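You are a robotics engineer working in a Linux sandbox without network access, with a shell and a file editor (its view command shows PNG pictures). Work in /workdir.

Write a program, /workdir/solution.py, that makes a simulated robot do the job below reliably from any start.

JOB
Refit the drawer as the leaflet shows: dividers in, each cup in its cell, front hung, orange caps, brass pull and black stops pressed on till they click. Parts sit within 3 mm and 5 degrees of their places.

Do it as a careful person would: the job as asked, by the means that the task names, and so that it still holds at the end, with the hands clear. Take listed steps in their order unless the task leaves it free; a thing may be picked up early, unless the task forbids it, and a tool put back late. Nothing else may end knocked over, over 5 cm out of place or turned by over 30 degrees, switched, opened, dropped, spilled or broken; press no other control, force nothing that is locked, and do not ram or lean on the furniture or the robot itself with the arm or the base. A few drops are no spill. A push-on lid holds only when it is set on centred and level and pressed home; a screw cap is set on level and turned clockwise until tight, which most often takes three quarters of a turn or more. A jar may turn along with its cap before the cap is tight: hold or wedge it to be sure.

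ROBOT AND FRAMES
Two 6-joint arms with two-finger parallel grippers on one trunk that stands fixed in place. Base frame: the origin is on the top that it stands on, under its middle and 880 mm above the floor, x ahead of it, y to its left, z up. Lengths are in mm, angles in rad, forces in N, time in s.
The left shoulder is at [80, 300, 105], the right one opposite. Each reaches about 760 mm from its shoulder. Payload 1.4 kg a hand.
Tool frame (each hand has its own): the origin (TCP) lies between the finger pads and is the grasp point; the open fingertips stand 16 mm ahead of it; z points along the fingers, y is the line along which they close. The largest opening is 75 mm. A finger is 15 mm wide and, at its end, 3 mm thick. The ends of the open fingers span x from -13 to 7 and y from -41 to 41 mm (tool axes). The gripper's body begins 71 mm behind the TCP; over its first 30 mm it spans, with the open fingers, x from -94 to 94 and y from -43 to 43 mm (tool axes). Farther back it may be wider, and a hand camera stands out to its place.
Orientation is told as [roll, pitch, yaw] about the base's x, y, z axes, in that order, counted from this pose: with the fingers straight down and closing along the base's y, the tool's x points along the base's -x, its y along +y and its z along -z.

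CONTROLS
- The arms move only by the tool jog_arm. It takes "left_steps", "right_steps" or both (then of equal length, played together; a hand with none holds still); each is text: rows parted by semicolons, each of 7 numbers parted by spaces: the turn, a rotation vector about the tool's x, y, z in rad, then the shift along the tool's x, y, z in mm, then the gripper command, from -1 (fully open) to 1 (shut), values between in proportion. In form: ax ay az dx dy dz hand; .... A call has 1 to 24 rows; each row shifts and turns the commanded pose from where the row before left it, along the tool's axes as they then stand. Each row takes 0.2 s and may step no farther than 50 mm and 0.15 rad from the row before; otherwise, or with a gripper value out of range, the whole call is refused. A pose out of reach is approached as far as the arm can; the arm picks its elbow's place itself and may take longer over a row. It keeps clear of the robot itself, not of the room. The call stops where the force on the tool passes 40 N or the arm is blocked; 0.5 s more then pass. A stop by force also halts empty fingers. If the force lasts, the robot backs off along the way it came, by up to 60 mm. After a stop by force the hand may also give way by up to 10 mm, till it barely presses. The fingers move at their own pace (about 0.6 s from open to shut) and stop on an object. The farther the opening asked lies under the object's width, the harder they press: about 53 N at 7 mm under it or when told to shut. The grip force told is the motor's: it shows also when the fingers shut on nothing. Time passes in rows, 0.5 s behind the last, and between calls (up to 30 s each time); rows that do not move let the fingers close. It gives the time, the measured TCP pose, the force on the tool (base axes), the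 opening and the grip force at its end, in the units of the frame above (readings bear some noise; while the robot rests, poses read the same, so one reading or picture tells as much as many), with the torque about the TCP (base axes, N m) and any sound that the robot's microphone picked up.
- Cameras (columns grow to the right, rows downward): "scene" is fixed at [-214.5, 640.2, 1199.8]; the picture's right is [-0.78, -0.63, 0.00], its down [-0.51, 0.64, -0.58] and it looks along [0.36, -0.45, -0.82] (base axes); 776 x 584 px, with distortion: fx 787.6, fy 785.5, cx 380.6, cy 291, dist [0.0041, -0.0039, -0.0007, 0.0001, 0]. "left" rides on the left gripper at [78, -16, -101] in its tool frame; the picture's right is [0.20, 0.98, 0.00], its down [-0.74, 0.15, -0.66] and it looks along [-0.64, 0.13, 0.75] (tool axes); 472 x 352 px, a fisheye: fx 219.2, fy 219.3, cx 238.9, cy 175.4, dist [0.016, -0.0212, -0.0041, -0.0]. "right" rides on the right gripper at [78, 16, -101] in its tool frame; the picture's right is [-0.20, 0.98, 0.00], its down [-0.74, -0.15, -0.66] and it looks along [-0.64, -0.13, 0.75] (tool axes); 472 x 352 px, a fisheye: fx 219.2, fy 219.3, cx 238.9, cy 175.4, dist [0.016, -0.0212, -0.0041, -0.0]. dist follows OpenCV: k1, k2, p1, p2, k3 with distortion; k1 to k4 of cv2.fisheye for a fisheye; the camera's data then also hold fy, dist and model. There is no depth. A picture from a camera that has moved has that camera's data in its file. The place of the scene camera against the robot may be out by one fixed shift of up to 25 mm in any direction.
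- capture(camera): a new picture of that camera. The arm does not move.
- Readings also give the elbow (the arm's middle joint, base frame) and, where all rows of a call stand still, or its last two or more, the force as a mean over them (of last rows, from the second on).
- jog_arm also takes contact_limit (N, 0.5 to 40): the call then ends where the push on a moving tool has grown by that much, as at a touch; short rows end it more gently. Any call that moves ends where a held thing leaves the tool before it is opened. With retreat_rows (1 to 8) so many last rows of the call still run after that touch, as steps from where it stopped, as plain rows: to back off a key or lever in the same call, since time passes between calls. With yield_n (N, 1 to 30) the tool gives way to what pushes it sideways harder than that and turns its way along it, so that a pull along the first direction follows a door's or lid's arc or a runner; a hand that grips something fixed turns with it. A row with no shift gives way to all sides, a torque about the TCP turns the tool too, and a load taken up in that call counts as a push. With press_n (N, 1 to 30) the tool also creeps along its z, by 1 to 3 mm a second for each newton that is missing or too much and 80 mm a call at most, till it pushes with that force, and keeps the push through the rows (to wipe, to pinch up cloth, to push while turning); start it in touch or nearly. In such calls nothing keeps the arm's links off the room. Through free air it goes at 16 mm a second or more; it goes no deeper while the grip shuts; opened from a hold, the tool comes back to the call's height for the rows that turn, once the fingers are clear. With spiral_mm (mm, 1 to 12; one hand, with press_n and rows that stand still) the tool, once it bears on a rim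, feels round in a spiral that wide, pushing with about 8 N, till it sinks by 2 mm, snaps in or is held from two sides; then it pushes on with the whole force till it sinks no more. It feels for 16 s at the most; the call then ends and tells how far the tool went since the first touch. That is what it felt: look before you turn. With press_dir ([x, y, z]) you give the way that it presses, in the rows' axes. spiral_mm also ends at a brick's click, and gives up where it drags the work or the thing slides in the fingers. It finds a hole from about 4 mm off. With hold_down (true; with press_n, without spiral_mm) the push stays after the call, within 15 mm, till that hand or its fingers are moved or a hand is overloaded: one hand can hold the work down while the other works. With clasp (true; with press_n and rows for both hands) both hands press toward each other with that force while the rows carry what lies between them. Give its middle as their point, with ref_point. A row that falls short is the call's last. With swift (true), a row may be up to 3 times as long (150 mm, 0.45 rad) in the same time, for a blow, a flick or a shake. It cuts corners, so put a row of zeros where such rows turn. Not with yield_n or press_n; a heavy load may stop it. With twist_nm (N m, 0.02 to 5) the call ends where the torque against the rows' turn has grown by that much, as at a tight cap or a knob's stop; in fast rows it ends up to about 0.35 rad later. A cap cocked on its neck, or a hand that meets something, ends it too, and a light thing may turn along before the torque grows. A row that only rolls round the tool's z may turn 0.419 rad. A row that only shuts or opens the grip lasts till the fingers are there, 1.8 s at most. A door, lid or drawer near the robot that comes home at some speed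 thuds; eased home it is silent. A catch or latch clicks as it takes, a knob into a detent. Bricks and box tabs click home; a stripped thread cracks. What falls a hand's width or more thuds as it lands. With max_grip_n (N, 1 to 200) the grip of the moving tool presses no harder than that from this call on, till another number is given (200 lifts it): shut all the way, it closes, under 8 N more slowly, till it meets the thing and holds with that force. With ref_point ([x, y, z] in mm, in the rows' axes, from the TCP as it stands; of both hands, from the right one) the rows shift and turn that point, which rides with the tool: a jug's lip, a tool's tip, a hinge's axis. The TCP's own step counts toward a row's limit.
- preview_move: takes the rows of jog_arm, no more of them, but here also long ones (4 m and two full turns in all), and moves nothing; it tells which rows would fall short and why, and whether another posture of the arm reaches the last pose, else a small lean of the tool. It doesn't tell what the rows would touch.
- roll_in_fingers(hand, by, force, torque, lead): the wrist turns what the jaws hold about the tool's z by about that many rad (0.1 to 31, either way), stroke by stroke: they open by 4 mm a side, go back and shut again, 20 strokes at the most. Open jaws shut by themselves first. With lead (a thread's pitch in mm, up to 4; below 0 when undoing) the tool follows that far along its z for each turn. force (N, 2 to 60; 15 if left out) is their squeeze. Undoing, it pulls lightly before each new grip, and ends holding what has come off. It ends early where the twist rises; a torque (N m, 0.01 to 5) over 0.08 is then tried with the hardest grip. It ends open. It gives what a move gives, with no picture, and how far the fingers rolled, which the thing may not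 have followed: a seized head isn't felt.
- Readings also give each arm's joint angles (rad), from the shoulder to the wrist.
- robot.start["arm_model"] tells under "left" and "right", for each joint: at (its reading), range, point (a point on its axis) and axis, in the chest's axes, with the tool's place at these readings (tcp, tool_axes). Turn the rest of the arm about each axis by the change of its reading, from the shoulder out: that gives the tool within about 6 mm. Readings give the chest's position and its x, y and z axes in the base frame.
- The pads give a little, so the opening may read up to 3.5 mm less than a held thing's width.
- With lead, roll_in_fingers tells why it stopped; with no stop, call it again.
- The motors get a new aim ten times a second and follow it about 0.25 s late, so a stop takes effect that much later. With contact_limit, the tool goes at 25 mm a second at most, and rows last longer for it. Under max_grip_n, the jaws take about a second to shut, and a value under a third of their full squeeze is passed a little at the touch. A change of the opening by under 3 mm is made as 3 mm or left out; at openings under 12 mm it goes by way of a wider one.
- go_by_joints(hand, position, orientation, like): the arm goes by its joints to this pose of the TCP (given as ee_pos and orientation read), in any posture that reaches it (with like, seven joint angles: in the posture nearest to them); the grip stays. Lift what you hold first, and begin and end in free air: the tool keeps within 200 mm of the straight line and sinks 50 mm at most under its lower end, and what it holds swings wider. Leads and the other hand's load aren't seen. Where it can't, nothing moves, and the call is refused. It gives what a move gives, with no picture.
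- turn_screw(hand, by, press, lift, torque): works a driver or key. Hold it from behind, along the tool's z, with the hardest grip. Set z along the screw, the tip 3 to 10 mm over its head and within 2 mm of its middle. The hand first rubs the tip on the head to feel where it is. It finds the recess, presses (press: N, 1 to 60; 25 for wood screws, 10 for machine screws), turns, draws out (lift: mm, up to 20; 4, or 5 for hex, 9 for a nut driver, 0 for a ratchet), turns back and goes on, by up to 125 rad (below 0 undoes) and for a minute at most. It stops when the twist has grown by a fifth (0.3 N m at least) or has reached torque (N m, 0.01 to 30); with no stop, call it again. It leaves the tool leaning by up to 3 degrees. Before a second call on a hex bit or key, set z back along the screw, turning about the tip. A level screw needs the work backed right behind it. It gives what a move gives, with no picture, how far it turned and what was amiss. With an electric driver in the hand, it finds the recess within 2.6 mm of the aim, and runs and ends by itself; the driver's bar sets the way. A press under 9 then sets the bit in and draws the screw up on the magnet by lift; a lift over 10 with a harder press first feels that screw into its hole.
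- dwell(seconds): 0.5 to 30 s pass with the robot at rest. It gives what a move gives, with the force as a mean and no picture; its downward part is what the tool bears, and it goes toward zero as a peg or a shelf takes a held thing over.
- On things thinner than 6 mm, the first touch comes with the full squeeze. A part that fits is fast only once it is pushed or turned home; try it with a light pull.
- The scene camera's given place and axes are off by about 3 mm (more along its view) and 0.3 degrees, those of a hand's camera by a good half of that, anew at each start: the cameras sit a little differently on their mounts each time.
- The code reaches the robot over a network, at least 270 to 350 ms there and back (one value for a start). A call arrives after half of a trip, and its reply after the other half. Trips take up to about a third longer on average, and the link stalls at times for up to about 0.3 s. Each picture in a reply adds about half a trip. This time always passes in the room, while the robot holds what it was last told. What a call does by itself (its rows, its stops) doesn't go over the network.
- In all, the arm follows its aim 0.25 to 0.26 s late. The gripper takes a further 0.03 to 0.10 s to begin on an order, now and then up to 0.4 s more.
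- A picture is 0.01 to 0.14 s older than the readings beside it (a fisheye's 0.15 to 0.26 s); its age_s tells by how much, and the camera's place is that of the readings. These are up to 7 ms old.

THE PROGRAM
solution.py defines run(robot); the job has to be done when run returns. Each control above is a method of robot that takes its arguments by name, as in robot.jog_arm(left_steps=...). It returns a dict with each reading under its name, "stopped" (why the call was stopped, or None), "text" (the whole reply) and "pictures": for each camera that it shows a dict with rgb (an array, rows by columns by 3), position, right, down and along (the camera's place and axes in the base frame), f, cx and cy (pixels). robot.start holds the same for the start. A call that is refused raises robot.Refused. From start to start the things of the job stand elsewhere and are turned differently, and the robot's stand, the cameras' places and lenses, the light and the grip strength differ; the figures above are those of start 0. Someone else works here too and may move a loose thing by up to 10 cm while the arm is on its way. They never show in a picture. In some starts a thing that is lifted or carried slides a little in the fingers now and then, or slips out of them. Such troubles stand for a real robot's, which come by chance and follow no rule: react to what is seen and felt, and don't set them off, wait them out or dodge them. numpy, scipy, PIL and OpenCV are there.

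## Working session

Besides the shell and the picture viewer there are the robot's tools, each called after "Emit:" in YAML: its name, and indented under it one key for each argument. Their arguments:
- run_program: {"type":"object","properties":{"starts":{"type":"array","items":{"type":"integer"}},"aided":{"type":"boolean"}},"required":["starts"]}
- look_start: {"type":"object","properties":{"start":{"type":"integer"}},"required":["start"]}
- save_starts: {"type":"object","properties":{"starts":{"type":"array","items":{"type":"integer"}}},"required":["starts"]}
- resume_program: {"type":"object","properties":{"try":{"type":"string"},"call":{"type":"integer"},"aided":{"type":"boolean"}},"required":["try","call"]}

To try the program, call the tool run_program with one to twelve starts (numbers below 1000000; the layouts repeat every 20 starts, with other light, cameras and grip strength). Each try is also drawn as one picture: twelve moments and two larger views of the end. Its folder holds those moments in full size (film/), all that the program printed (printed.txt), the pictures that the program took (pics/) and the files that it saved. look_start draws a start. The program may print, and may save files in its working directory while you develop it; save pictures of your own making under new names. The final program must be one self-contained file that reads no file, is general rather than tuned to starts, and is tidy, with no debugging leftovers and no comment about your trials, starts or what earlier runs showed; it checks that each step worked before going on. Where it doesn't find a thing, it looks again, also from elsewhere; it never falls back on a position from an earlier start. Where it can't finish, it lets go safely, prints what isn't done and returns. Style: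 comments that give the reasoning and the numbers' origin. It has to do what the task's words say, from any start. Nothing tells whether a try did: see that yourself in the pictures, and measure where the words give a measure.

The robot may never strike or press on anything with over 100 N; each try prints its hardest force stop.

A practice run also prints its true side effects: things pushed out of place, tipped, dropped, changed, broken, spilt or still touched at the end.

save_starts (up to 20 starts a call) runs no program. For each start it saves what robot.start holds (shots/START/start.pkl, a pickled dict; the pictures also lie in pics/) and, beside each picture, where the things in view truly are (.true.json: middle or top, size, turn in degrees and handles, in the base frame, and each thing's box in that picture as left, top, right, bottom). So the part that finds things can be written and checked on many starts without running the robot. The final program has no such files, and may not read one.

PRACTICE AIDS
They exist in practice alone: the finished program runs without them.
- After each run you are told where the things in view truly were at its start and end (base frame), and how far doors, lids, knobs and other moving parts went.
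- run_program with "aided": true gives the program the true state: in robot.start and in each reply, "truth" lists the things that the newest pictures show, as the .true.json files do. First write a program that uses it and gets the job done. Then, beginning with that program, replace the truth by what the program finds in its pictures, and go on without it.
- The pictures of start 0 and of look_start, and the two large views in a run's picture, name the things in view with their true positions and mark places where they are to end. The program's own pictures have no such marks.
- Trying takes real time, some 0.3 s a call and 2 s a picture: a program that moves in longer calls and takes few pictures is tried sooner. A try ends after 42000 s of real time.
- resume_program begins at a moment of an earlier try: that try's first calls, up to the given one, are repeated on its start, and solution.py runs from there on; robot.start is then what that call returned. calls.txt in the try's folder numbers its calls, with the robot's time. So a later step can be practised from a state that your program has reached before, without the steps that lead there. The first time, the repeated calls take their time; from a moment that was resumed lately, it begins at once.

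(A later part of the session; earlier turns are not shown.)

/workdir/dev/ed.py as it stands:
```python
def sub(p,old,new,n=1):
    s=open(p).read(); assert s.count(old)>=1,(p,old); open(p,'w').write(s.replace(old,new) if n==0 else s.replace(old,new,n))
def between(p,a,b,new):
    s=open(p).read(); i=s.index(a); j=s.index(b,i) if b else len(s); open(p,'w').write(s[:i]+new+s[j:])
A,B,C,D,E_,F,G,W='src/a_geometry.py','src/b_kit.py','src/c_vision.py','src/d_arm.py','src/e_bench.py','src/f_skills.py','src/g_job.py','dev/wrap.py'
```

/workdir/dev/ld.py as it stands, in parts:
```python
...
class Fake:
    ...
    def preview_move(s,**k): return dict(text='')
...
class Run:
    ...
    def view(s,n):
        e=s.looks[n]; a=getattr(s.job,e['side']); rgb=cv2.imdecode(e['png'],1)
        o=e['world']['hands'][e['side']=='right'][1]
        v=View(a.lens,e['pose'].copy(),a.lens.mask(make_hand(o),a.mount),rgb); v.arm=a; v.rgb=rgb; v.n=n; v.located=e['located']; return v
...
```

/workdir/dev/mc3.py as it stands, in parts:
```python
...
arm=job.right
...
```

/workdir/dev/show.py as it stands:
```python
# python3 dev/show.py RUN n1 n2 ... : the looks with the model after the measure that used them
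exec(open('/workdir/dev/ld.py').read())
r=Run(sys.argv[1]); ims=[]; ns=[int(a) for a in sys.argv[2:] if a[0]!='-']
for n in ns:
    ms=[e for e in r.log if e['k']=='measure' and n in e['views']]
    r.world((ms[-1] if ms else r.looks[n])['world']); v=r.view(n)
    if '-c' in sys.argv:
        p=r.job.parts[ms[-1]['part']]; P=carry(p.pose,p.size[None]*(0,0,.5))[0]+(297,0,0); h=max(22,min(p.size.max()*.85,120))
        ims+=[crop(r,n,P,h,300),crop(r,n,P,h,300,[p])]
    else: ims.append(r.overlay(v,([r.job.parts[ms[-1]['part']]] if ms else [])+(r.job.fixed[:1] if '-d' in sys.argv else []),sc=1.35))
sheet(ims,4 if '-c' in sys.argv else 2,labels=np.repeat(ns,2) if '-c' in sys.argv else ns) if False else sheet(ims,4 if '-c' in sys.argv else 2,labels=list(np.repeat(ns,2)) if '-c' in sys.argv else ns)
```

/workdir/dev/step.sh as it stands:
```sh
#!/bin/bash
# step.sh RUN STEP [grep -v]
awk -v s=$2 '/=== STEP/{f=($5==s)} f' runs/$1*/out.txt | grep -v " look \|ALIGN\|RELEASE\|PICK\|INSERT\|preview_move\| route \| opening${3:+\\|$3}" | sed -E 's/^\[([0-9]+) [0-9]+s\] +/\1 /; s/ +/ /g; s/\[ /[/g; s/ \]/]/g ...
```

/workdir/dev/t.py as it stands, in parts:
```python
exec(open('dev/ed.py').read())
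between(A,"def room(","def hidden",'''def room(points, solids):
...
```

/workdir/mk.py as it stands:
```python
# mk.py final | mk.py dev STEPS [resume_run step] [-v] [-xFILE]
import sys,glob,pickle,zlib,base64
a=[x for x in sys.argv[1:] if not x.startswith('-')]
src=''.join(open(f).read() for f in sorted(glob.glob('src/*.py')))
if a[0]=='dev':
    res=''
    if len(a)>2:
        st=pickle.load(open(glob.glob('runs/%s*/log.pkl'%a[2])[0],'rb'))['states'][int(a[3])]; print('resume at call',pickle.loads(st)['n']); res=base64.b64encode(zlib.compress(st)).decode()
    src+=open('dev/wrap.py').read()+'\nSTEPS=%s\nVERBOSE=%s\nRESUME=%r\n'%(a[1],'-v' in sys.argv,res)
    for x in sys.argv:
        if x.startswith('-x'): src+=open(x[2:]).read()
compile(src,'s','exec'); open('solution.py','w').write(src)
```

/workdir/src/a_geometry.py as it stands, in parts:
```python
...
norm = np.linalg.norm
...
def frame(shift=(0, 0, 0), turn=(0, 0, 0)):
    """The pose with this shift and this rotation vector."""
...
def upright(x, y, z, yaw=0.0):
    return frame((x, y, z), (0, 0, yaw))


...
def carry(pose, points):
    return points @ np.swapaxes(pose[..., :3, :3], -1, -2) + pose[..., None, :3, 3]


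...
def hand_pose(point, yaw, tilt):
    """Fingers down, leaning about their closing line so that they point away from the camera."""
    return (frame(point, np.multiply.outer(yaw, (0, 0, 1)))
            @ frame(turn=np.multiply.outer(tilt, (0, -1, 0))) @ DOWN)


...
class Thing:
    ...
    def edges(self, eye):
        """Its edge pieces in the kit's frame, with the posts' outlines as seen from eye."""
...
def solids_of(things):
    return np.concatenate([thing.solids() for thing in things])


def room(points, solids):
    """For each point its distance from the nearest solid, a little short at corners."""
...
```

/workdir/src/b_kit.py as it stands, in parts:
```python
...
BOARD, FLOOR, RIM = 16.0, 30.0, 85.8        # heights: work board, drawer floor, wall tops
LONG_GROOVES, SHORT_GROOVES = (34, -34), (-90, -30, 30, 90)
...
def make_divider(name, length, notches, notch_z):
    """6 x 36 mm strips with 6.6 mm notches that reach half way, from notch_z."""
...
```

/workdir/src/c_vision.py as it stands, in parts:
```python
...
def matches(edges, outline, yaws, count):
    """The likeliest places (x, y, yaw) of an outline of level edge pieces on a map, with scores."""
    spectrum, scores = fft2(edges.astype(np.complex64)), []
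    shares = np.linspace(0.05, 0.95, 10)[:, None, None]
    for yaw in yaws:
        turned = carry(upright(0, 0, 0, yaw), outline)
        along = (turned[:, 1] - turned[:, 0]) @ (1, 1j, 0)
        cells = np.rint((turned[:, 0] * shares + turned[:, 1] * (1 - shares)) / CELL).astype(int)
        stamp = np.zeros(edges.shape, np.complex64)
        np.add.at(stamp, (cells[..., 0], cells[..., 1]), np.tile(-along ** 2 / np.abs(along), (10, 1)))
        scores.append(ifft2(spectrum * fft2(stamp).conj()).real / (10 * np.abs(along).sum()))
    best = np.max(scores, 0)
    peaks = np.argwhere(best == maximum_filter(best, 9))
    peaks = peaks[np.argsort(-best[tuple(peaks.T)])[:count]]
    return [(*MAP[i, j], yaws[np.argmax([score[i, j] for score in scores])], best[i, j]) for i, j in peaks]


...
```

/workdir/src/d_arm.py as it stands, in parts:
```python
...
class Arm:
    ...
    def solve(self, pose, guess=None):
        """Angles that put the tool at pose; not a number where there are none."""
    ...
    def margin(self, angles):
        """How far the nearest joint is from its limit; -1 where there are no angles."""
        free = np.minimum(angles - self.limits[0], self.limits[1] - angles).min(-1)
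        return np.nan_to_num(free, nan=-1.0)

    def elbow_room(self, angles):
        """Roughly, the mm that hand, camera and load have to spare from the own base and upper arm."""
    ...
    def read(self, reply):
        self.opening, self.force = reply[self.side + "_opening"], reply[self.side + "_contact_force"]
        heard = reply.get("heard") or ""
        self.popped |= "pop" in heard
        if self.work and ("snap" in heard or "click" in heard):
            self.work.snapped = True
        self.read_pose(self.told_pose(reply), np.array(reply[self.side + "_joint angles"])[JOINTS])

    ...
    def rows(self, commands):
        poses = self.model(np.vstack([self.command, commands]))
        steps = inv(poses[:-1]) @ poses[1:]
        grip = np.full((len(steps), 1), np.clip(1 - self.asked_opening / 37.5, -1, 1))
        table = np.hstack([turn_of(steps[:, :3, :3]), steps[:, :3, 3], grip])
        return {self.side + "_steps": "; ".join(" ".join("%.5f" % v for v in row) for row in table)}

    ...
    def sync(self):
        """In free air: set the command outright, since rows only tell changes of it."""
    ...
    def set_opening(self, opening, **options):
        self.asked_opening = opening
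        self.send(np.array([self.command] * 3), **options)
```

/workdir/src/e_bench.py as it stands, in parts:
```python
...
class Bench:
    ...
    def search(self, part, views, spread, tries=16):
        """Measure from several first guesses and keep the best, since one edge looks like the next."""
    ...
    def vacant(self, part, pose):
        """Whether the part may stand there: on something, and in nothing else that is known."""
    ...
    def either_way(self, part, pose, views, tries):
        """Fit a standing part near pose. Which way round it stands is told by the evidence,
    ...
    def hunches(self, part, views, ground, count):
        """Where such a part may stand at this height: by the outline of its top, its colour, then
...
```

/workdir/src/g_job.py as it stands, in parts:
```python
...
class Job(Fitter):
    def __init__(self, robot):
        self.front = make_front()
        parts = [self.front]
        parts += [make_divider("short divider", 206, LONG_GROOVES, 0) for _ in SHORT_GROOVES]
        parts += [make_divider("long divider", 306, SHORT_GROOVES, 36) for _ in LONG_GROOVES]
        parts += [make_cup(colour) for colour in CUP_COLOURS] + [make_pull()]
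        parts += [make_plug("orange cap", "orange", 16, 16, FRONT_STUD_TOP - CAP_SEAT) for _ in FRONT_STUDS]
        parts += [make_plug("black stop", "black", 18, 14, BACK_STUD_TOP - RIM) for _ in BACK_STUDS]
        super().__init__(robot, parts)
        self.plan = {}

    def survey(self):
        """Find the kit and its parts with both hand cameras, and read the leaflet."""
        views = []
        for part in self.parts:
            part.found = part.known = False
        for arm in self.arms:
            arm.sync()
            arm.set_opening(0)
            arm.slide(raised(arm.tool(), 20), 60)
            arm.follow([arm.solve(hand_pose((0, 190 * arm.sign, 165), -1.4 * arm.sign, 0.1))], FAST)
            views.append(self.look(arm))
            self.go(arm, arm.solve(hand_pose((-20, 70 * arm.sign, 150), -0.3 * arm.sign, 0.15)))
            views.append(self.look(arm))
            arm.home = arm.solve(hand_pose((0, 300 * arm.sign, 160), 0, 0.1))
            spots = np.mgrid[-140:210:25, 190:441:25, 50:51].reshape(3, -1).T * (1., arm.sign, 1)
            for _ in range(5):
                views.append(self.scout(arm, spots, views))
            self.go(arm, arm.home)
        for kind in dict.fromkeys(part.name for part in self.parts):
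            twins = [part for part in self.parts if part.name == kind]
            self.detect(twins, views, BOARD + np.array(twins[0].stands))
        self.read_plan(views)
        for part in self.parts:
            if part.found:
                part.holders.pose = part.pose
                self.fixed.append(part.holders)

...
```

```bash
cd /workdir && cat > dev/x_probe.py <<'E'

def run(robot):
    import re
    job = Job(robot); arm = job.right; arm.state[0] = -297
    arm.sync()
    for real in (0, 60):
      arm.set_opening(real)
      for opening in (0, 20, 60):
        arm.asked_opening = opening
        for yaw in (np.pi/2, -np.pi/2):
            line = ''; cant = 0
            for lean in (-0.6, -0.45, -0.3, -0.15, 0, 0.15, 0.3, 0.45, 0.6, 0.85):
                xs = np.arange(215, 135, -4.)
                def pose(x, z=30): return frame((x-297, -292, z), (0, cant, 0)) @ hand_pose((0, 0, 0), yaw, lean) @ frame((0, 0, -9))
                path = arm.solve(np.array([pose(225, 60), pose(220, 40)] + [pose(x) for x in xs]))
                ok = np.logical_and.accumulate(arm.margin(path) > 0)
                if not ok[3]: line += '  ---  '; continue
                path = path[ok]
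                try: t = robot.preview_move(**arm.rows(path))['text']
                except robot.Refused as e: line += ' REF '; continue
                m = re.search(r'row[s]? (\d+)', t) if 'fall short' in t else None
                line += ' %3d%s%3d' % (xs[int(m[1]) - 3] if m else xs[len(path) - 3], 'b' if m and 'body' in t else 'j', arm.elbow_room(path[int(m[1]) - 1 if m else -1]))
            print(real, opening, '%.1f %.1f' % (yaw, cant), line)
E
python3 mk.py dev 'range(1)' -xdev/x_probe.py;  W=190 bash dev/step.sh 029_start87 16 | head -30; W=190 bash dev/step.sh 029_start87 15 | head -30; W=190 bash dev/step.sh 029_start90 16 | head -30; cat dev/mc3.py
```

```text
841 === STEP 16 real 4502
873 SETBACK no grip on the can be reached
873 FIND black stop
884 DETECT [198.2 -199.9 16.] [0. -0. -0.]
914 SETBACK no grip on the can be reached
914 FIND black stop
925 DETECT [198. -200. 16.] [0. -0. 0.]
955 SETBACK no grip on the can be reached
955 FIND black stop
966 DETECT [198.2 -199.9 16.] [0. -0. -0.]
996 SETBACK no grip on the can be reached
996 FIND black stop
1007 DETECT [198.4 -199.9 16.] [0. -0. -0.]
1037 SETBACK no grip on the can be reached
1037 FIND black stop
1048 DETECT [198.3 -200. 16.] [0. -0. 0.]
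1078 SETBACK no grip on the can be reached
1078 FIND black stop
1089 DETECT [198.4 -199.8 16.] [0. -0. -0.]
1119 SETBACK no grip on the can be reached
1119 FIND black stop
1132 DETECT [198.1 -199.9 16.] [-0. 0. -0.]
1162 SETBACK no grip on the can be reached
1162 FIND black stop
1173 DETECT [198.3 -199.9 16.] [0. 0. -0.]
1203 SETBACK no grip on the can be reached
1203 FIND black stop
1214 DETECT [198.5 -199.9 16.] [0. -0. 0.]
1244 SETBACK no grip on the can be reached
1244 FIND black stop
763 === STEP 15 real 4222
793 grip right pick [247. -304.6 36.] [0. -17.2 -30.] w 18 place [404.2 -123.3 105.8] [0. -17.2 90.] final
798 search 1 fit 0.6 moved [-1.0 1.2 -0.2] at [248.8 -304.9 15.7] [0.1 -0.1 -0.]
806 m 1 fit 0.3 moved [0.6 0.2 0.4] at [404.6 -120.7 129.7] [-0.3 -0. 120.3]
808 m 1 fit 0.4 moved [0.9 -0.2 -0.0] at [405.7 -120.7 98.3] [-0.1 0.1 120.4]
809 r push 0 xyz [1. -0.5 5.7] z 94.8 Fz 3
810 r push 3 xyz [1.4 -0.3 5.3] z 94.3 Fz 7
811 m 1 fit 0.4 moved [1.3 -0.0 0.2] at [406.8 -120.6 94.8] [-0.8 0.1 119.9]
812 r push 8 xyz [1. -0.3 6.9] z 94.7 Fz 14
812 SINK False offset [1.1 -0.2 8.9] [8.9 8.9]
816 m 1 fit 0.4 moved [0.4 -0.1 -0.0] at [404.6 -121.4 99.9] [-0. 0.2 119.9]
817 r push 0 xyz [0.4 -0.3 1.5] z 90.5 Fz 2
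818 m 1 fit 0.4 moved [0.3 -0.2 -0.2] at [404.7 -120.9 89.7] [-0. 0. 120.]
819 r push 8 xyz [-0.6 -0.3 -1.1] z 86.7 Fz 8
819 SINK True offset [-0.6 -0.3 0.8] [0.8 0.8]
823 search 1 fit 0.5 moved [0.1 1.4 -1.5] at [403.7 -118.9 85.1] [0.3 0.1 120.2]
823 CHECK yes
825 PRESS black stop
833 r push 0 xyz [1.1 -1. 0.2] z 115.7 Fz 2
834 r push 6 xyz [0.6 -0.5 -0.] z 115.5 Fz 3
835 r push 10 xyz [0.6 -0.5 -0.4] z 115.2 Fz 6
836 r push 14 xyz [0.4 -0.6 -1.6] z 114.0 Fz 11
837 r push 18 xyz [0.4 -0.6 -1.7] z 113.8 Fz 10
838 r push 22 xyz [0.9 -0.4 -2.6] z 112.9 Fz 13
839 <jog_arm> None heard: snap
839 r push 26 xyz [0.7 -0.3 -3.1] z 112.5 Fz 19
821 === STEP 16 real 4530
853 SETBACK no grip on the can be reached
853 FIND black stop
864 DETECT [195.2 -198.6 16.] [-0. -0. 0.]
894 SETBACK no grip on the can be reached
894 FIND black stop
907 DETECT [195. -198.9 16.] [-0. 0. 0.]
937 SETBACK no grip on the can be reached
937 FIND black stop
948 DETECT [195.2 -198.7 16.] [0. -0. -0.]
962 grip right pick [196.8 -201.5 36.] [0. 17.2 -60.] w 18 place [96.9 -81.4 20.] [0. 17.2 87.7] RELAY
963 headroom 0 -> 10
968 search 1 fit 0.5 moved [-0.4 -0.3 -0.2] at [194.7 -199. 15.8] [-0.2 0.1 0.]
972 SET_DOWN
972 headroom 0 -> 40
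978 m 1 fit 0.4 moved [-0.3 -0.1 -0.0] at [96.9 -86.9 20.2] [-0.2 -0.1 147.5]
979 r push 0 xyz [0.6 1. 4.9] z -0.1 Fz 8
981 headroom 36 -> 76
983 search 1 fit 0.5 moved [0.0 -0.2 -0.0] at [97.6 -83.9 -0.] [-0. 0. 147.7]
998 grip left pick [97.7 -80.7 20.] [0. -17.2 -92.3] w 18 place [404.2 123.3 105.8] [0. -17.2 -90.] final
999 headroom 0 -> 120
1004 search 1 fit 0.5 moved [0.5 -2.1 -0.3] at [98.1 -86.1 -0.3] [0. -0.2 147.7]
1007 headroom 36 -> 156
1011 m 1 fit 0.3 moved [0.2 -0.4 0.5] at [403.8 122.3 123.7] [0.1 -0.7 150.]
1013 m 1 fit 0.4 moved [0.5 0.3 -0.3] at [404.6 121.9 93.5] [0.1 -0.8 150.]
1015 m 1 fit 0.4 moved [0.3 -0.2 0.2] at [403.7 119.2 99.1] [0. 0. 149.8]
1016 l push 0 xyz [-0.5 0.2 4.] z 93.1 Fz 2
1017 l push 3 xyz [-0.6 0.2 3.1] z 92.1 Fz 3
1018 m 1 fit 0.4 moved [0.3 0.0 -0.0] at [404.5 120. 92.2] [0. 0.4 150.2]
1019 <jog_arm> None heard: snap
exec(open('/workdir/dev/mc.py').read().split('rng=')[0])
k=int(sys.argv[2])
for i,s in enumerate(job.steps()):
    if not i: continue
    _,part,goal=s
    if i==k: break
    part.pose=goal; part.placed=True
arm=job.right
for x,y in eval(sys.argv[3]):
    part.pose=upright(x-297,y,16); print(x,y); L=[]
    c=job.strains(arm,part,[(g.taking,g.wide) for g in part.grips],part.pose[None],raised(part.pose,part.lift)[None])[0]
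    so=job.obstacles(arm,but=[part]); so[so[...,2]<-.99,3]=-1e4
    for g,cc in zip(part.grips,c):
        if cc==np.inf: continue
        T=part.pose@g.taking; q=arm.solve(np.array([T,raised(T,part.lift)])); m=arm.margin(q).min(); sk=arm.shape(g.wide).skin
        ro=room(carry(T,sk),so); e=np.round(np.degrees(Rotation.from_matrix((T@DOWN)[:3,:3]).as_euler('xyz')))
        L.append((cc+g.cost+job.snags(arm,part,T),'[%d,%d c%.1f+%.1f m%.2f tips %.1f body %.0f elb %.0f]'%(e[2],-e[1],cc+g.cost,job.snags(arm,part,T),m,ro[sk[:,2]>-30].min(),ro[sk[:,2]<=-30].min(),arm.elbow_room(q).min())))
    print(*[l for _,l in sorted(L)[:9]],sep='\n')
```

Emit:
run_program:
  starts: [92]

```text
start 92: the program ran to its end; ended at 29 s after 75 calls; force stops 0; side effects: none; picture: runs/031_start92/film.png
truly, at the start (base frame, mm): long divider middle [330.0, 408.0, 34.0], turned 0.0 degrees; long divider middle [330.0, 371.0, 34.0], turned 0.0 degrees; short divider middle [285.0, 334.0, 34.0], turned 0.0 degrees; short divider middle [285.0, 297.0, 34.0], turned 0.0 degrees; short divider middle [285.0, 260.0, 34.0], turned 0.0 degrees; short divider middle [285.0, 223.0, 34.0], turned 0.0 degrees; sage drawer front panel middle [340.0, -393.0, 62.0], turned 0.0 degrees; red insert cup middle [315.0, -309.0, 42.0], turned -90.0 degrees; blue insert cup middle [315.0, -227.0, 42.0], turned -90.0 degrees; yellow insert cup middle [407.0, -244.0, 42.0], turned -90.0 degrees; white insert cup middle [407.0, -326.0, 42.0], turned -90.0 degrees; brass edge pull middle [183.0, -292.0, 30.0], turned -90.0 degrees; locking cap middle [250.0, -213.0, 24.0], turned -90.0 degrees; rubber stop middle [250.0, -306.0, 23.0], turned -90.0 degrees; locking cap middle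 [250.0, -259.0, 24.0], turned -90.0 degrees; rubber stop middle [193.0, -213.0, 23.0], turned -90.0 degrees
truly, at the end (base frame, mm): long divider middle [330.0, 408.0, 34.0], turned 0.0 degrees; long divider middle [330.0, 371.0, 34.0], turned 0.0 degrees; short divider middle [285.0, 334.0, 34.0], turned 0.0 degrees; short divider middle [285.0, 297.0, 34.0], turned 0.0 degrees; short divider middle [285.0, 260.0, 34.0], turned 0.0 degrees; short divider middle [285.0, 223.0, 34.0], turned 0.0 degrees; sage drawer front panel middle [340.0, -393.0, 62.0], turned 0.0 degrees; red insert cup middle [315.0, -309.0, 42.0], turned -90.0 degrees; blue insert cup middle [315.0, -227.0, 42.0], turned -90.0 degrees; yellow insert cup middle [407.0, -244.0, 42.0], turned -90.0 degrees; white insert cup middle [407.0, -326.0, 42.0], turned -90.0 degrees; brass edge pull middle [183.0, -292.0, 30.0], turned -90.0 degrees; locking cap middle [250.0, -213.0, 24.0], turned -90.0 degrees; rubber stop middle [250.0, -306.0, 23.0], turned -90.0 degrees; locking cap middle [250.0, -259.0, 24.0], turned -90.0 degrees; rubber stop middle [193.0, -213.0, 23.0], turned -90.0 degrees
0 0 1.6 0.0  139b-27 147b-26 151b-28 155b-28 159b-26 159b-27  ---    ---    ---    ---  
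0 0 -1.6 0.0  151b-26 159b-23 163b-21 163b-23 167b-19 167b-18  ---    ---    ---    ---  
0 20 1.6 0.0  139b-27 147b-26 151b-28 155b-28 159b-26 159b-27  ---    ---    ---    ---  
0 20 -1.6 0.0  151b-26 159b-23 163b-21 163b-23 167b-19 167b-18  ---    ---    ---    ---  
0 60 1.6 0.0  139b-27 147b-26 151b-28 155b-28 159b-26 159b-27  ---    ---    ---    ---  
0 60 -1.6 0.0  151b-26 159b-23 163b-21 163b-23 167b-19 167b-18  ---    ---    ---    ---  
60 0 1.6 0.0  159b-12 167b-10 171b-10 175b-10 179b -8 179b -9  ---    ---    ---    ---  
60 0 -1.6 0.0  167b-12 175b -8 175b-11 179b -8 179b -8 179b -7  ---    ---    ---    ---  
60 20 1.6 0.0  159b-12 167b-10 171b-10 175b-10 179b -8 179b -9  ---    ---    ---    ---  
60 20 -1.6 0.0  167b-12 175b -8 175b-11 179b -8 179b -8 179b -7  ---    ---    ---    ---  
60 60 1.6 0.0  159b-12 167b-10 171b-10 175b-10 179b -8 179b -9  ---    ---    ---    ---  
60 60 -1.6 0.0  167b-12 175b -8 175b-11 179b -8 179b -8 179b -7  ---    ---    ---    ---
```

```bash
cd /workdir && awk '/=== STEP 16/{f=1} f' runs/029_start87/out.txt | head -34 | cut -c1-220; export OMP_NUM_THREADS=1; python3 dev/mc3.py 029_start87 16 '((198,-200),)'; cat dev/mc.py
```

```text
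[841 1545s] === STEP 16 real 4502
[842 1545s] route r to [ 294.7 -298.1  159.1] [ 0.4 -6.1  0.1] ok
[844 1549s]    <preview_move> None right hand would fall short: row 2, 3 (row 2: the arm would meet the robot's body; short by 102.0 mm and 1.309 rad; another posture of the arm reaches the last pose)
[845 1549s]    <preview_move> None right hand would fall short: row 2, 3 (row 2: the arm would meet the robot's body; short by 105.0 mm and 1.222 rad; another posture of the arm reaches the last pose)
[846 1549s]    <preview_move> None right hand would fall short: row 2, 3 (row 2: joint 6 at its end (1 is at the shoulder); short by 270.0 mm and 1.606 rad; another posture of the arm reaches the last pose)
[847 1549s]    <preview_move> None right hand would fall short: row 2, 3 (row 2: the arm would meet the robot's body; short by 92.0 mm and 1.309 rad; another posture of the arm reaches the last pose)
[848 1549s]    <preview_move> None right hand would fall short: row 2, 3 (row 2: joint 6 at its end (1 is at the shoulder); short by 272.0 mm and 1.553 rad; another posture of the arm reaches the last pose)
[849 1549s]    <preview_move> None right hand would fall short: row 2, 3 (row 2: joint 6 at its end (1 is at the shoulder); short by 93.0 mm and 1.379 rad; another posture of the arm reaches the last pose)
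[850 1549s]    <preview_move> None right hand would fall short: row 2, 3 (row 2: joint 6 at its end (1 is at the shoulder); short by 261.0 mm and 2.042 rad; another posture of the arm reaches the last pose)
[851 1549s]    <preview_move> None right hand would fall short: row 2, 3 (row 2: joint 6 at its end (1 is at the shoulder); short by 251.0 mm and 1.955 rad; another posture of the arm reaches the last pose)
[852 1549s]    <preview_move> None right hand would fall short: row 2, 3 (row 2: joint 6 at its end (1 is at the shoulder); short by 272.0 mm and 1.972 rad; another posture of the arm reaches the last pose)
[853 1549s]    <preview_move> None right hand would fall short: row 2, 3 (row 2: joint 6 at its end (1 is at the shoulder); short by 260.0 mm and 1.955 rad; another posture of the arm reaches the last pose)
[854 1549s]    <preview_move> None right hand would fall short: row 2, 3 (row 2: the arm can't take that pose from this posture; short by 101.0 mm and 1.518 rad; no clear posture reaches the last pose from here; it does 
[855 1549s]    <preview_move> None right hand would fall short: row 2, 3 (row 2: joint 6 at its end (1 is at the shoulder); short by 102.0 mm and 1.274 rad; no clear posture reaches the last pose from here; it does with 
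[856 1549s]    <preview_move> None right hand would fall short: row 2, 3 (row 2: the arm would meet the robot's body; short by 119.0 mm and 1.169 rad; another posture of the arm reaches the last pose)
[857 1549s]    <preview_move> None right hand would fall short: row 2, 3 (row 2: the arm would meet the robot's body; short by 113.0 mm and 1.676 rad; no clear posture reaches the last pose from here; it does with the to
[858 1549s]    <preview_move> None right hand would fall short: row 2, 3 (row 2: the arm would meet the robot's body; short by 76.0 mm and 1.134 rad; another posture of the arm reaches the last pose)
[859 1549s]    <preview_move> None right hand would fall short: row 2, 3 (row 2: the arm would meet the robot's body; short by 102.0 mm and 1.309 rad; another posture of the arm reaches the last pose)
[860 1549s]    <preview_move> None right hand would fall short: row 2, 3 (row 2: the arm would meet the robot's body; short by 105.0 mm and 1.222 rad; another posture of the arm reaches the last pose)
[861 1549s]    <preview_move> None right hand would fall short: row 2, 3 (row 2: joint 6 at its end (1 is at the shoulder); short by 270.0 mm and 1.606 rad; another posture of the arm reaches the last pose)
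[862 1549s]    <preview_move> None right hand would fall short: row 2, 3 (row 2: the arm would meet the robot's body; short by 92.0 mm and 1.309 rad; another posture of the arm reaches the last pose)
[863 1549s]    <preview_move> None right hand would fall short: row 2, 3 (row 2: joint 6 at its end (1 is at the shoulder); short by 272.0 mm and 1.553 rad; another posture of the arm reaches the last pose)
[864 1549s]    <preview_move> None right hand would fall short: row 2, 3 (row 2: joint 6 at its end (1 is at the shoulder); short by 93.0 mm and 1.379 rad; another posture of the arm reaches the last pose)
[865 1549s]    <preview_move> None right hand would fall short: row 2, 3 (row 2: joint 6 at its end (1 is at the shoulder); short by 261.0 mm and 2.042 rad; another posture of the arm reaches the last pose)
[866 1549s]    <preview_move> None right hand would fall short: row 2, 3 (row 2: joint 6 at its end (1 is at the shoulder); short by 251.0 mm and 1.955 rad; another posture of the arm reaches the last pose)
[867 1549s]    <preview_move> None right hand would fall short: row 2, 3 (row 2: joint 6 at its end (1 is at the shoulder); short by 272.0 mm and 1.972 rad; another posture of the arm reaches the last pose)
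[868 1549s]    <preview_move> None right hand would fall short: row 2, 3 (row 2: joint 6 at its end (1 is at the shoulder); short by 260.0 mm and 1.955 rad; another posture of the arm reaches the last pose)
[869 1549s]    <preview_move> None right hand would fall short: row 2, 3 (row 2: the arm can't take that pose from this posture; short by 101.0 mm and 1.518 rad; no clear posture reaches the last pose from here; it does 
[870 1549s]    <preview_move> None right hand would fall short: row 2, 3 (row 2: joint 6 at its end (1 is at the shoulder); short by 102.0 mm and 1.274 rad; no clear posture reaches the last pose from here; it does with 
[871 1549s]    <preview_move> None right hand would fall short: row 2, 3 (row 2: the arm would meet the robot's body; short by 119.0 mm and 1.169 rad; another posture of the arm reaches the last pose)
[872 1549s]    <preview_move> None right hand would fall short: row 2, 3 (row 2: the arm would meet the robot's body; short by 113.0 mm and 1.676 rad; no clear posture reaches the last pose from here; it does with the to
[873 1549s]    <preview_move> None right hand would fall short: row 2, 3 (row 2: the arm would meet the robot's body; short by 76.0 mm and 1.134 rad; another posture of the arm reaches the last pose)
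[873 1549s] SETBACK no grip on the black stop can be reached
[873 1549s] FIND black stop
198 -200
[-60,-17 c2.1+0.0 m0.34 tips 3.2 body 17 elb 38]
[-30,-34 c3.7+0.0 m0.17 tips 2.6 body 11 elb 56]
[-60,-34 c5.6+0.0 m0.30 tips 0.6 body 8 elb 39]
[-90,-34 c6.7+0.0 m0.38 tips 1.7 body 2 elb 10]
[-60,0 c1.0+10.0 m0.34 tips 4.5 body 10 elb 39]
[-30,-17 c2.6+10.0 m0.29 tips 2.5 body 8 elb 51]
# which moved places have no grip?  mc.py RUN steps count
exec(open('/workdir/dev/ld.py').read())
r=Run(sys.argv[1]); job=r.job; r.at(10**6)
st=pickle.loads(r.states[1])['parts']
for p,d in zip(job.parts,st):
    p.pose=d[0].copy(); p.found=p.known=True; p.placed=False; p.holders.pose=d[0]; job.fixed.append(p.holders)
for a in job.arms: a.home=a.solve(hand_pose((0, 300 * a.sign, 160), 0, 0.1)); a.angles=a.command=a.home; a.load=None; a.update_bodies()
job.plan=dict(blue=(68.5, 0), red=(0, 60), yellow=(0, -60), white=(-68.5, 0))
rng=np.random.default_rng(1); todo=eval(sys.argv[2])
for i,s in enumerate(job.steps()):
    if not i: continue
    _,part,goal=s; home=part.pose
    if i in todo:
        bad=[]; n=0
        while n<int(sys.argv[3]):
            a=rng.uniform(0,7); d=rng.uniform(20,100); part.pose=frame((d*np.cos(a),d*np.sin(a),0))@home; part.found=True
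            others=solids_of([t for t in job.fixed+job.parts if t is not part and len(t.blocks)])
            pts=carry(raised(part.pose,8),np.linspace(part.lines[:,0],part.lines[:,1],3))
            if not job.vacant(part,part.pose) or room(pts,others).min()<7: continue
            n+=1; best=[]
            for arm in job.arms:
                hands=[(g.taking,g.wide) for g in part.grips]
                c=job.strains(arm,part,hands,part.pose[None],raised(part.pose,part.lift)[None])[0]+[g.cost for g in part.grips]
                c+=[x<np.inf and job.snags(arm,part,part.pose@g.taking) for x,g in zip(c,part.grips)]
                best.append(c.min())
            if min(best)>4: bad.append((np.round(part.pose[:2,3]+(297,0)).astype(int).tolist(),round(float(min(best)),1)))
        print(i,part.name,showp(home),'bad %d/%d'%(len(bad),n),sorted(bad),flush=True)
    part.pose=goal; part.placed=True
```

```bash
cd /workdir && cat > dev/t20.py <<'E'
# merits of true and false divider hypotheses, with nothing else known
exec(open('/workdir/dev/ld.py').read())
for name in sys.argv[1:]:
    r=Run(name); job=r.job; views=[r.view(n) for n in list(r.looks)[:14]]
    for a in job.arms: a.hand.pose=frame((0,0,5000)); a.forearm.pose=frame((0,0,5000))
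    print(name)
    for part in (job.parts[1],job.parts[5]):
        t=time.time(); H=job.hunches(part,views,BOARD,40); out=[]
        for merit,rough,pose,near in sorted(H,key=lambda h:-h[0])[:9]:
            fit=job.either_way(part,pose,near,6); out.append('(%.0f,%.0f m%.2f f%.2f e%.0f)'%(part.pose[0,3]+297,part.pose[1,3],merit-rough+fit,fit,part.evidence))
        print(' ',part.name[:5],'%.0fs'%(time.time()-t),*out,flush=True)
E
python3 - <<'E'
exec(open('dev/ed.py').read())
sub(C,"""    spectrum, scores = fft2(edges.astype(np.complex64)), []
""","""    spectrum = fft2(edges.astype(np.complex64))
    best, turns = np.full(edges.shape, -np.inf), np.zeros(edges.shape)
""")
sub(C,"""        scores.append(ifft2(spectrum * fft2(stamp).conj()).real / (10 * np.abs(along).sum()))
    best = np.max(scores, 0)
""","""        score = ifft2(spectrum * fft2(stamp).conj()).real / (10 * np.abs(along).sum())
        turns[score > best], best = yaw, np.maximum(score, best)
""")
sub(C,"yaws[np.argmax([score[i, j] for score in scores])]","turns[i, j]")
E
export OMP_NUM_THREADS=1; (python3 dev/t20.py 029_start88 029_start86 > /tmp/a.txt &  python3 dev/t20.py 029_start90 029_start92 > /tmp/b.txt; wait); cat /tmp/a.txt /tmp/b.txt; python3 dev/show.py 029_start88 5 8 11 14 17 20 23
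```

```text
029_start88
  short 21s (283,296 m0.77 f0.44 e52) (284,260 m0.77 f0.45 e61) (284,223 m0.73 f0.45 e57) (345,370 m0.71 f0.43 e48) (302,370 m0.70 f0.41 e56) (309,370 m0.69 f0.40 e56) (284,333 m0.70 f0.39 e48) (337,406 m0.64 f0.38 e29) (280,406 m0.62 f0.36 e30)
  long  31s (327,370 m0.68 f0.42 e65) (268,370 m0.60 f0.40 e58) (327,406 m0.59 f0.37 e39) (387,370 m0.60 f0.39 e47) (267,407 m0.52 f0.35 e33) (208,370 m0.53 f0.39 e35) (232,296 m0.50 f0.33 e39) (387,406 m0.50 f0.35 e35) (447,370 m0.49 f0.35 e35)
029_start86
  short 18s (285,223 m0.84 f0.54 e105) (285,260 m0.84 f0.51 e91) (285,297 m0.74 f0.43 e52) (285,334 m0.71 f0.42 e55) (280,371 m0.67 f0.39 e58) (346,371 m0.66 f0.40 e41) (339,371 m0.67 f0.40 e55) (252,371 m0.62 f0.39 e45) (280,408 m0.55 f0.34 e25)
  long  33s (329,371 m0.70 f0.45 e68) (269,371 m0.61 f0.41 e55) (389,371 m0.59 f0.40 e58) (329,407 m0.58 f0.40 e38) (209,371 m0.53 f0.39 e48) (335,223 m0.49 f0.32 e71) (269,408 m0.48 f0.34 e24) (335,223 m0.49 f0.32 e72) (336,260 m0.46 f0.28 e53)
029_start90
  short 20s (285,223 m0.80 f0.52 e91) (285,260 m0.78 f0.49 e68) (285,296 m0.74 f0.45 e59) (285,334 m0.67 f0.42 e46) (280,371 m0.65 f0.39 e56) (339,371 m0.64 f0.39 e55) (280,371 m0.60 f0.39 e56) (343,401 m0.55 f0.31 e26) (323,401 m0.54 f0.30 e22)
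  long  34s (329,371 m0.68 f0.45 e74) (269,371 m0.60 f0.42 e63) (389,371 m0.59 f0.41 e62) (210,371 m0.51 f0.40 e47) (449,371 m0.46 f0.35 e38) (335,223 m0.44 f0.30 e55) (335,223 m0.43 f0.30 e58) (329,408 m0.56 f0.38 e32) (233,296 m0.42 f0.29 e36)
029_start92
  short 21s (285,223 m0.86 f0.56 e113) (285,260 m0.85 f0.55 e88) (285,297 m0.80 f0.49 e76) (285,334 m0.79 f0.51 e76) (339,371 m0.68 f0.44 e66) (279,371 m0.70 f0.46 e70) (279,371 m0.66 f0.45 e70) (378,371 m0.61 f0.44 e57) (346,408 m0.59 f0.36 e33)
  long  32s (329,371 m0.75 f0.53 e98) (269,371 m0.65 f0.48 e78) (389,371 m0.63 f0.45 e73) (210,371 m0.56 f0.44 e60) (329,408 m0.64 f0.46 e60) (450,371 m0.49 f0.39 e44) (335,223 m0.49 f0.33 e77) (234,334 m0.48 f0.34 e57) (335,223 m0.48 f0.34 e81)
```

```bash
cd /workdir && grep -l "left the\|slipped\|leaves" runs/*/out.txt | tr '\n' ' '; echo; grep -h -B6 -A3 "has left\|left the tool\|no longer" runs/029_start96/out.txt | cut -c1-200 | head -60; cat dev/tr.py
```

```text
runs/020_start48/out.txt runs/025_start69/out.txt runs/026_start78/out.txt runs/026_start85/out.txt runs/029_start94/out.txt runs/029_start96/out.txt 
[418 837s]  route r to [ 403.7 -326.1  104.2] [ -0.  -17.1  -0.3] ok
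[421 843s]  look r [0.46] 1 innov [ 0.26 -0.01 -0.36  0.45  1.23 -2.09]
[421 843s]  search white cup 1 fit 0.52 moved [-0.24  0.45 -0.17  0.18 -0.65  6.03] at [ 406.4 -325.7   16.1] [-0.   0.   0.1]
[424 852s]  opening r 0 -> 51.8
[425 856s] INSERT
[426 856s]  route r to [223.8  -0.  163.7] [ -0.  -16.2  -0. ] ok
[427 860s]     <jog_arm> stopped in row 8 (right hand): the held thing left the tool; the commanded pose is now the measured one stopped in row 8 (right hand): the held thing left the tool; the comman
[427 860s] SETBACK the right arm stopped: stopped in row 8 (right hand): the held thing left the tool; the commanded pose is now the measured one
[428 862s] opening r 33.9 -> 33.9
[430 865s] route r to [ 293.7 -300.7  159.7] [ 0.6 -6.2 -0.2] ok
[432 869s] FIND white cup
# tr.py RUN word from to: truth of a thing over time
import sys,pickle,glob
d=pickle.load(open(glob.glob('runs/%s*'%sys.argv[1])[0]+'/log.pkl','rb')); last=None
for e in d['log']:
    if 'r' in e and e['r'].get('truth') and int(sys.argv[3])<=e['n']<=int(sys.argv[4]):
        for t in e['r']['truth']:
            if sys.argv[2] in t['name']:
                s={k:v for k,v in t.items() if k not in('box','name')}
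                if s!=last: print(e['n'],s)
                last=s
```

```bash
cd /workdir && python3 - <<'E'
exec(open('dev/ed.py').read())
sub(G,"""        parts += [make_divider("short divider", 206, LONG_GROOVES, 0) for _ in SHORT_GROOVES]
        parts += [make_divider("long divider", 306, SHORT_GROOVES, 36) for _ in LONG_GROOVES]
""","""        parts += [make_divider("short divider", 206, LONG_GROOVES, 0) for _ in SHORT_GROOVES]
        parts += [make_divider("long divider", 306, SHORT_GROOVES, 36) for _ in LONG_GROOVES]
""")
sub(G,"""        for kind in dict.fromkeys(part.name for part in self.parts):
""","""        # The largest first, since a short divider's edges also fit on a long one.
        for kind in dict.fromkeys(part.name for part in sorted(self.parts, key=lambda part: -part.size.max())):
""")
E
cat > dev/t21.py <<'E'
# long-first detection of the dividers: errors and margins
exec(open('/workdir/dev/ld.py').read())
for name in sys.argv[1:]:
    try: r=Run(name)
    except Exception: continue
    job=r.job; views=[r.view(n) for n in list(r.looks)[:14]]
    for a in job.arms: a.hand.pose=frame((0,0,5000)); a.forearm.pose=frame((0,0,5000))
    job.front.pose=upright(43,-410.5,16,np.pi/2); job.front.found=True
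    line=name[-2:]
    for twins,T in ((job.parts[5:7],[(330,371),(330,408)]),(job.parts[1:5],[(285,y) for y in (223,260,297,334)])):
        H=job.hunches(twins[0],views,BOARD,20+8*len(twins))
        for part in twins:
            solids=solids_of(job.fixed+[o for o in job.parts if o.found]); H=[h for h in H if room(carry(h[2],part.patches),solids).min()>3]; F=[]
            for merit,rough,pose,near in sorted(H,key=lambda h:-h[0])[:5]:
                fit=job.either_way(part,pose,near,6)
                if fit>part.least_fit and job.vacant(part,part.pose): F.append((merit-rough+fit,min(norm(part.pose[:2,3]+(297,0)-t) for t in T),part.pose,fit))
            if not F: line+=' NONE'; continue
            b=max(F,key=lambda f:f[0]); part.pose=b[2]; part.found=True
            line+=' [e%.1f f%.2f +%.2f]'%(b[1],b[3],b[0]-max([f[0] for f in F if f[1]>8]+[0]))
    print(line,flush=True)
E
export OMP_NUM_THREADS=1; nohup python3 dev/t21.py $(ls runs | grep 029_) 026_start7{4,5,6,7,8,9} > /tmp/a.txt 2>&1 &
```

```text
(no output)
```

```bash
cd /workdir && for r in 020_start48 025_start69 026_start78 026_start85 029_start94 029_start96; do echo == $r; grep -B4 "<jog_arm>.*held thing left" runs/$r/out.txt | cut -c1-130; done; grep -c "has left the fingers" runs/*/out.txt | grep -v ":0"; python3 dev/tr.py 029_start96 white 400 800 | cut -c1-300; sed -n '/FIND white/,$p' runs/029_start96/out.txt | egrep -v "route|look" | cut -c1-170 | head -30
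```

```text
== 020_start48
[529 1088s] SETBACK the right arm finds no clear way
[530 1088s] grip right front pick [ 300.1 -362.2  141.7] [ 0.4 -0.1 83.2] w 18 place [176.   -0.8 106.7] [ 0.   0.1 90. ] final
[530 1088s] INSERT
[531 1088s]  route r to [154.   -0.8 137.9] [-0.   0.1 90. ] ok
[532 1095s]     <jog_arm> stopped in row 4 (right hand): the held thing left the tool; the commanded pose is now the measured one 
== 025_start69
[390 749s]  route r to [ 401.9 -244.3  105.1] [  0.  -25.8  -0.5] ok
[393 755s]  look r [0.38] 1 innov [ 1.21  0.19 -0.23  0.89 -5.73  0.64]
[393 755s]  search yellow cup 1 fit 0.42 moved [-0.76  0.38 -0.09  0.11 -0.01  7.85] at [ 405.5 -243.9   17. ] [ 0. -0.  0.]
[396 763s]  opening r 0 -> 51.7
[397 766s]     <jog_arm> stopped in row 10 (right hand): the held thing left the tool; the commanded pose is now the measured one 
== 026_start78
[490 941s]  route r to [ 339.3 -411.3  137.8] [-0.1 -0.1 -0.2] ok
[493 947s]  look r [0.36] 1 innov [ 0.17 -0.28 -0.2   0.08 -1.64 -1.91]
[493 947s]  search front 1 fit 0.51 moved [-1.38 -0.37  0.02 -0.46  5.31  2.64] at [ 338.  -411.8   16.8] [ 0.2  0.1 90. ]
[496 955s]  opening r 0 -> 17.6
[497 957s]     <jog_arm> stopped in row 8 (right hand): the held thing left the tool; the commanded pose is now the measured one s
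--
[536 1057s]  route r to [ 349.  -369.6  137. ] [-0.1 -0.  78. ] ok
[539 1064s]  look r [0.46] 1 innov [ 0.18 -0.17 -0.58  2.04  0.52  0.81]
[539 1064s]  search front 1 fit 0.50 moved [ 0.47  5.21 -0.02  0.84  0.77  0.17] at [ 349.7 -364.4   16. ] [  0.1  -0.1 -12. ]
[542 1073s]  opening r 0 -> 17.6
[543 1075s]     <jog_arm> stopped in row 9 (right hand): the held thing left the tool; the commanded pose is now the measured one 
--
[684 1524s]  search front 1 fit 0.31 moved [ -0.35   7.84  -0.04  -4.83   2.14 -26.82] at [186.2  -3.8  14.5] [-0.5  0.2  0. ]
[687 1537s]  opening l 0 -> 14.1
[688 1540s] INSERT
[689 1540s]  route l to [154.    0.8 141.4] [ -0.  -17.6 -90. ] ok
[690 1544s]     <jog_arm> stopped in row 8 (left hand): the held thing left the tool; the commanded pose is now the measured one s
== 026_start85
[544 1070s]  look r [0.42] 1 innov [-0.52 -1.18 -0.12 -3.89  0.93  0.94]
[544 1070s]  search front 1 fit 0.14 moved [ 8.36 -1.85 -0.    0.07  0.21  0.52] at [ 352.  -369.6   16. ] [ 0.  0. -5.]
[545 1070s] route r to [ 293.8 -299.4  160.7] [ 0.4 -6.6 -0.6] ok
[547 1078s] SETBACK the right arm is held up
[548 1080s]    <jog_arm> stopped in row 4 (right hand): the held thing left the tool; the commanded pose is now the measured one h
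== 029_start94
[475 944s]  route r to [ 339.7 -410.9  137.3] [-0.1 -8.5 -0.2] ok
[478 950s]  look r [0.41] 1 innov [-0.47 -0.63 -0.27  0.77 -0.09 -2.51]
[478 950s]  search front 1 fit 0.55 moved [-0.37  0.1  -0.08  0.77  0.11  1.03] at [ 339.2 -410.9   16.2] [ 0.1  0.1 89.9]
[481 959s]  opening r 0 -> 17.7
[482 962s]     <jog_arm> stopped in row 8 (right hand): the held thing left the tool; the commanded pose is now the measured one s
== 029_start96
[421 843s]  search white cup 1 fit 0.52 moved [-0.24  0.45 -0.17  0.18 -0.65  6.03] at [ 406.4 -325.7   16.1] [-0.   0.   0.1]
[424 852s]  opening r 0 -> 51.8
[425 856s] INSERT
[426 856s]  route r to [223.8  -0.  163.7] [ -0.  -16.2  -0. ] ok
[427 860s]     <jog_arm> stopped in row 8 (right hand): the held thing left the tool; the commanded pose is now the measured one s
400 {'centre': [407.0, -326.0, 42.0], 'size': [52.0, 60.0, 52.0], 'yaw': -90.0, 'tilt': 0, 'foot_top_z': [16.0, 68.0]}
424 {'centre': [407.0, -327.0, 42.0], 'size': [52.0, 60.0, 52.0], 'yaw': -90.0, 'tilt': 0, 'foot_top_z': [16.0, 68.0]}
425 {'centre': [405.0, -326.0, 117.0], 'size': [52.0, 60.0, 52.0], 'yaw': -90.0, 'tilt': 0, 'foot_top_z': [91.0, 143.0]}
427 {'centre': [347.0, -258.0, 41.0], 'size': [52.0, 60.0, 52.0], 'yaw': -143.0, 'tilt': 88, 'foot_top_z': [14.0, 68.0]}
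[432 869s] FIND white cup
[443 885s]   DETECT white cup None
[471 934s]   DETECT white cup None
[471 934s] SETBACK the white cup cannot be found
[471 934s] FIND white cup
[482 956s]   DETECT white cup None
[510 1002s]   DETECT white cup None
[510 1002s] SETBACK the white cup cannot be found
[510 1002s] FIND white cup
[521 1024s]   DETECT white cup None
[549 1071s]   DETECT white cup [252.2 126.8  29.9] [0.  0.  0.4]
[550 1071s] grip left white cup pick [249.2 126.7  86.4] [  0.  -17.2   0.3] w 52 place [225.5   0.   86.6] [  0.  -17.2   0. ] final
[550 1071s] PICK white cup
[551 1078s]  opening l 72 -> 72.0
[555 1085s]  search white cup 1 fit 0.35 moved [-0.95 -5.14 -0.5  -5.19  2.75  7.88] at [251.2 121.6  29.4] [-0.3  0.2  0.8]
[557 1091s] SETBACK the fingers do not come down over the white cup
[561 1097s] grip left white cup pick [280.6 125.3  85.8] [ -3.4 -17.4 -88.2] w 2.5 place [257.7   3.   86.5] [ -3.2 -17.2 -89. ] final
[561 1097s] PICK white cup
[562 1115s]  opening l 22.5 -> 22.4
[566 1122s]  search white cup 1 fit 0.35 moved [-12.62  -2.55  -0.47  -0.91   1.17 -30.76] at [238.6 119.1  28.9] [-0.3  0.2 -1. ]
[568 1127s]  search white cup 1 fit 0.45 moved [-2.04  2.71  0.03  0.17 -0.1   3.44] at [236.6 121.8  29. ] [-0.3  0.2 -0.8]
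[571 1135s]  opening l 0 -> 0.0
[571 1135s] SETBACK the fingers missed the white cup
[574 1143s] FIND white cup
[585 1160s]   DETECT white cup None
[613 1206s]   DETECT white cup [ 343.1 -258.3   16.1] [  0.1  -0.  126.6]
[614 1206s] grip right white cup pick [ 341.5 -255.9   72.6] [ -0.1 -17.2 -53.3] w 52 place [225.5   0.   86.6] [  0.  -17.2  -0. ] final
[614 1206s] PICK white cup
[615 1214s]  opening r 72 -> 72.0
[619 1221s]  search white cup 1 fit 0.24 moved [ 1.35  4.35 -0.81 -1.37  3.43 -7.09] at [ 344.5 -253.9   15.3] [  0.3  -0.1 126.2]
```

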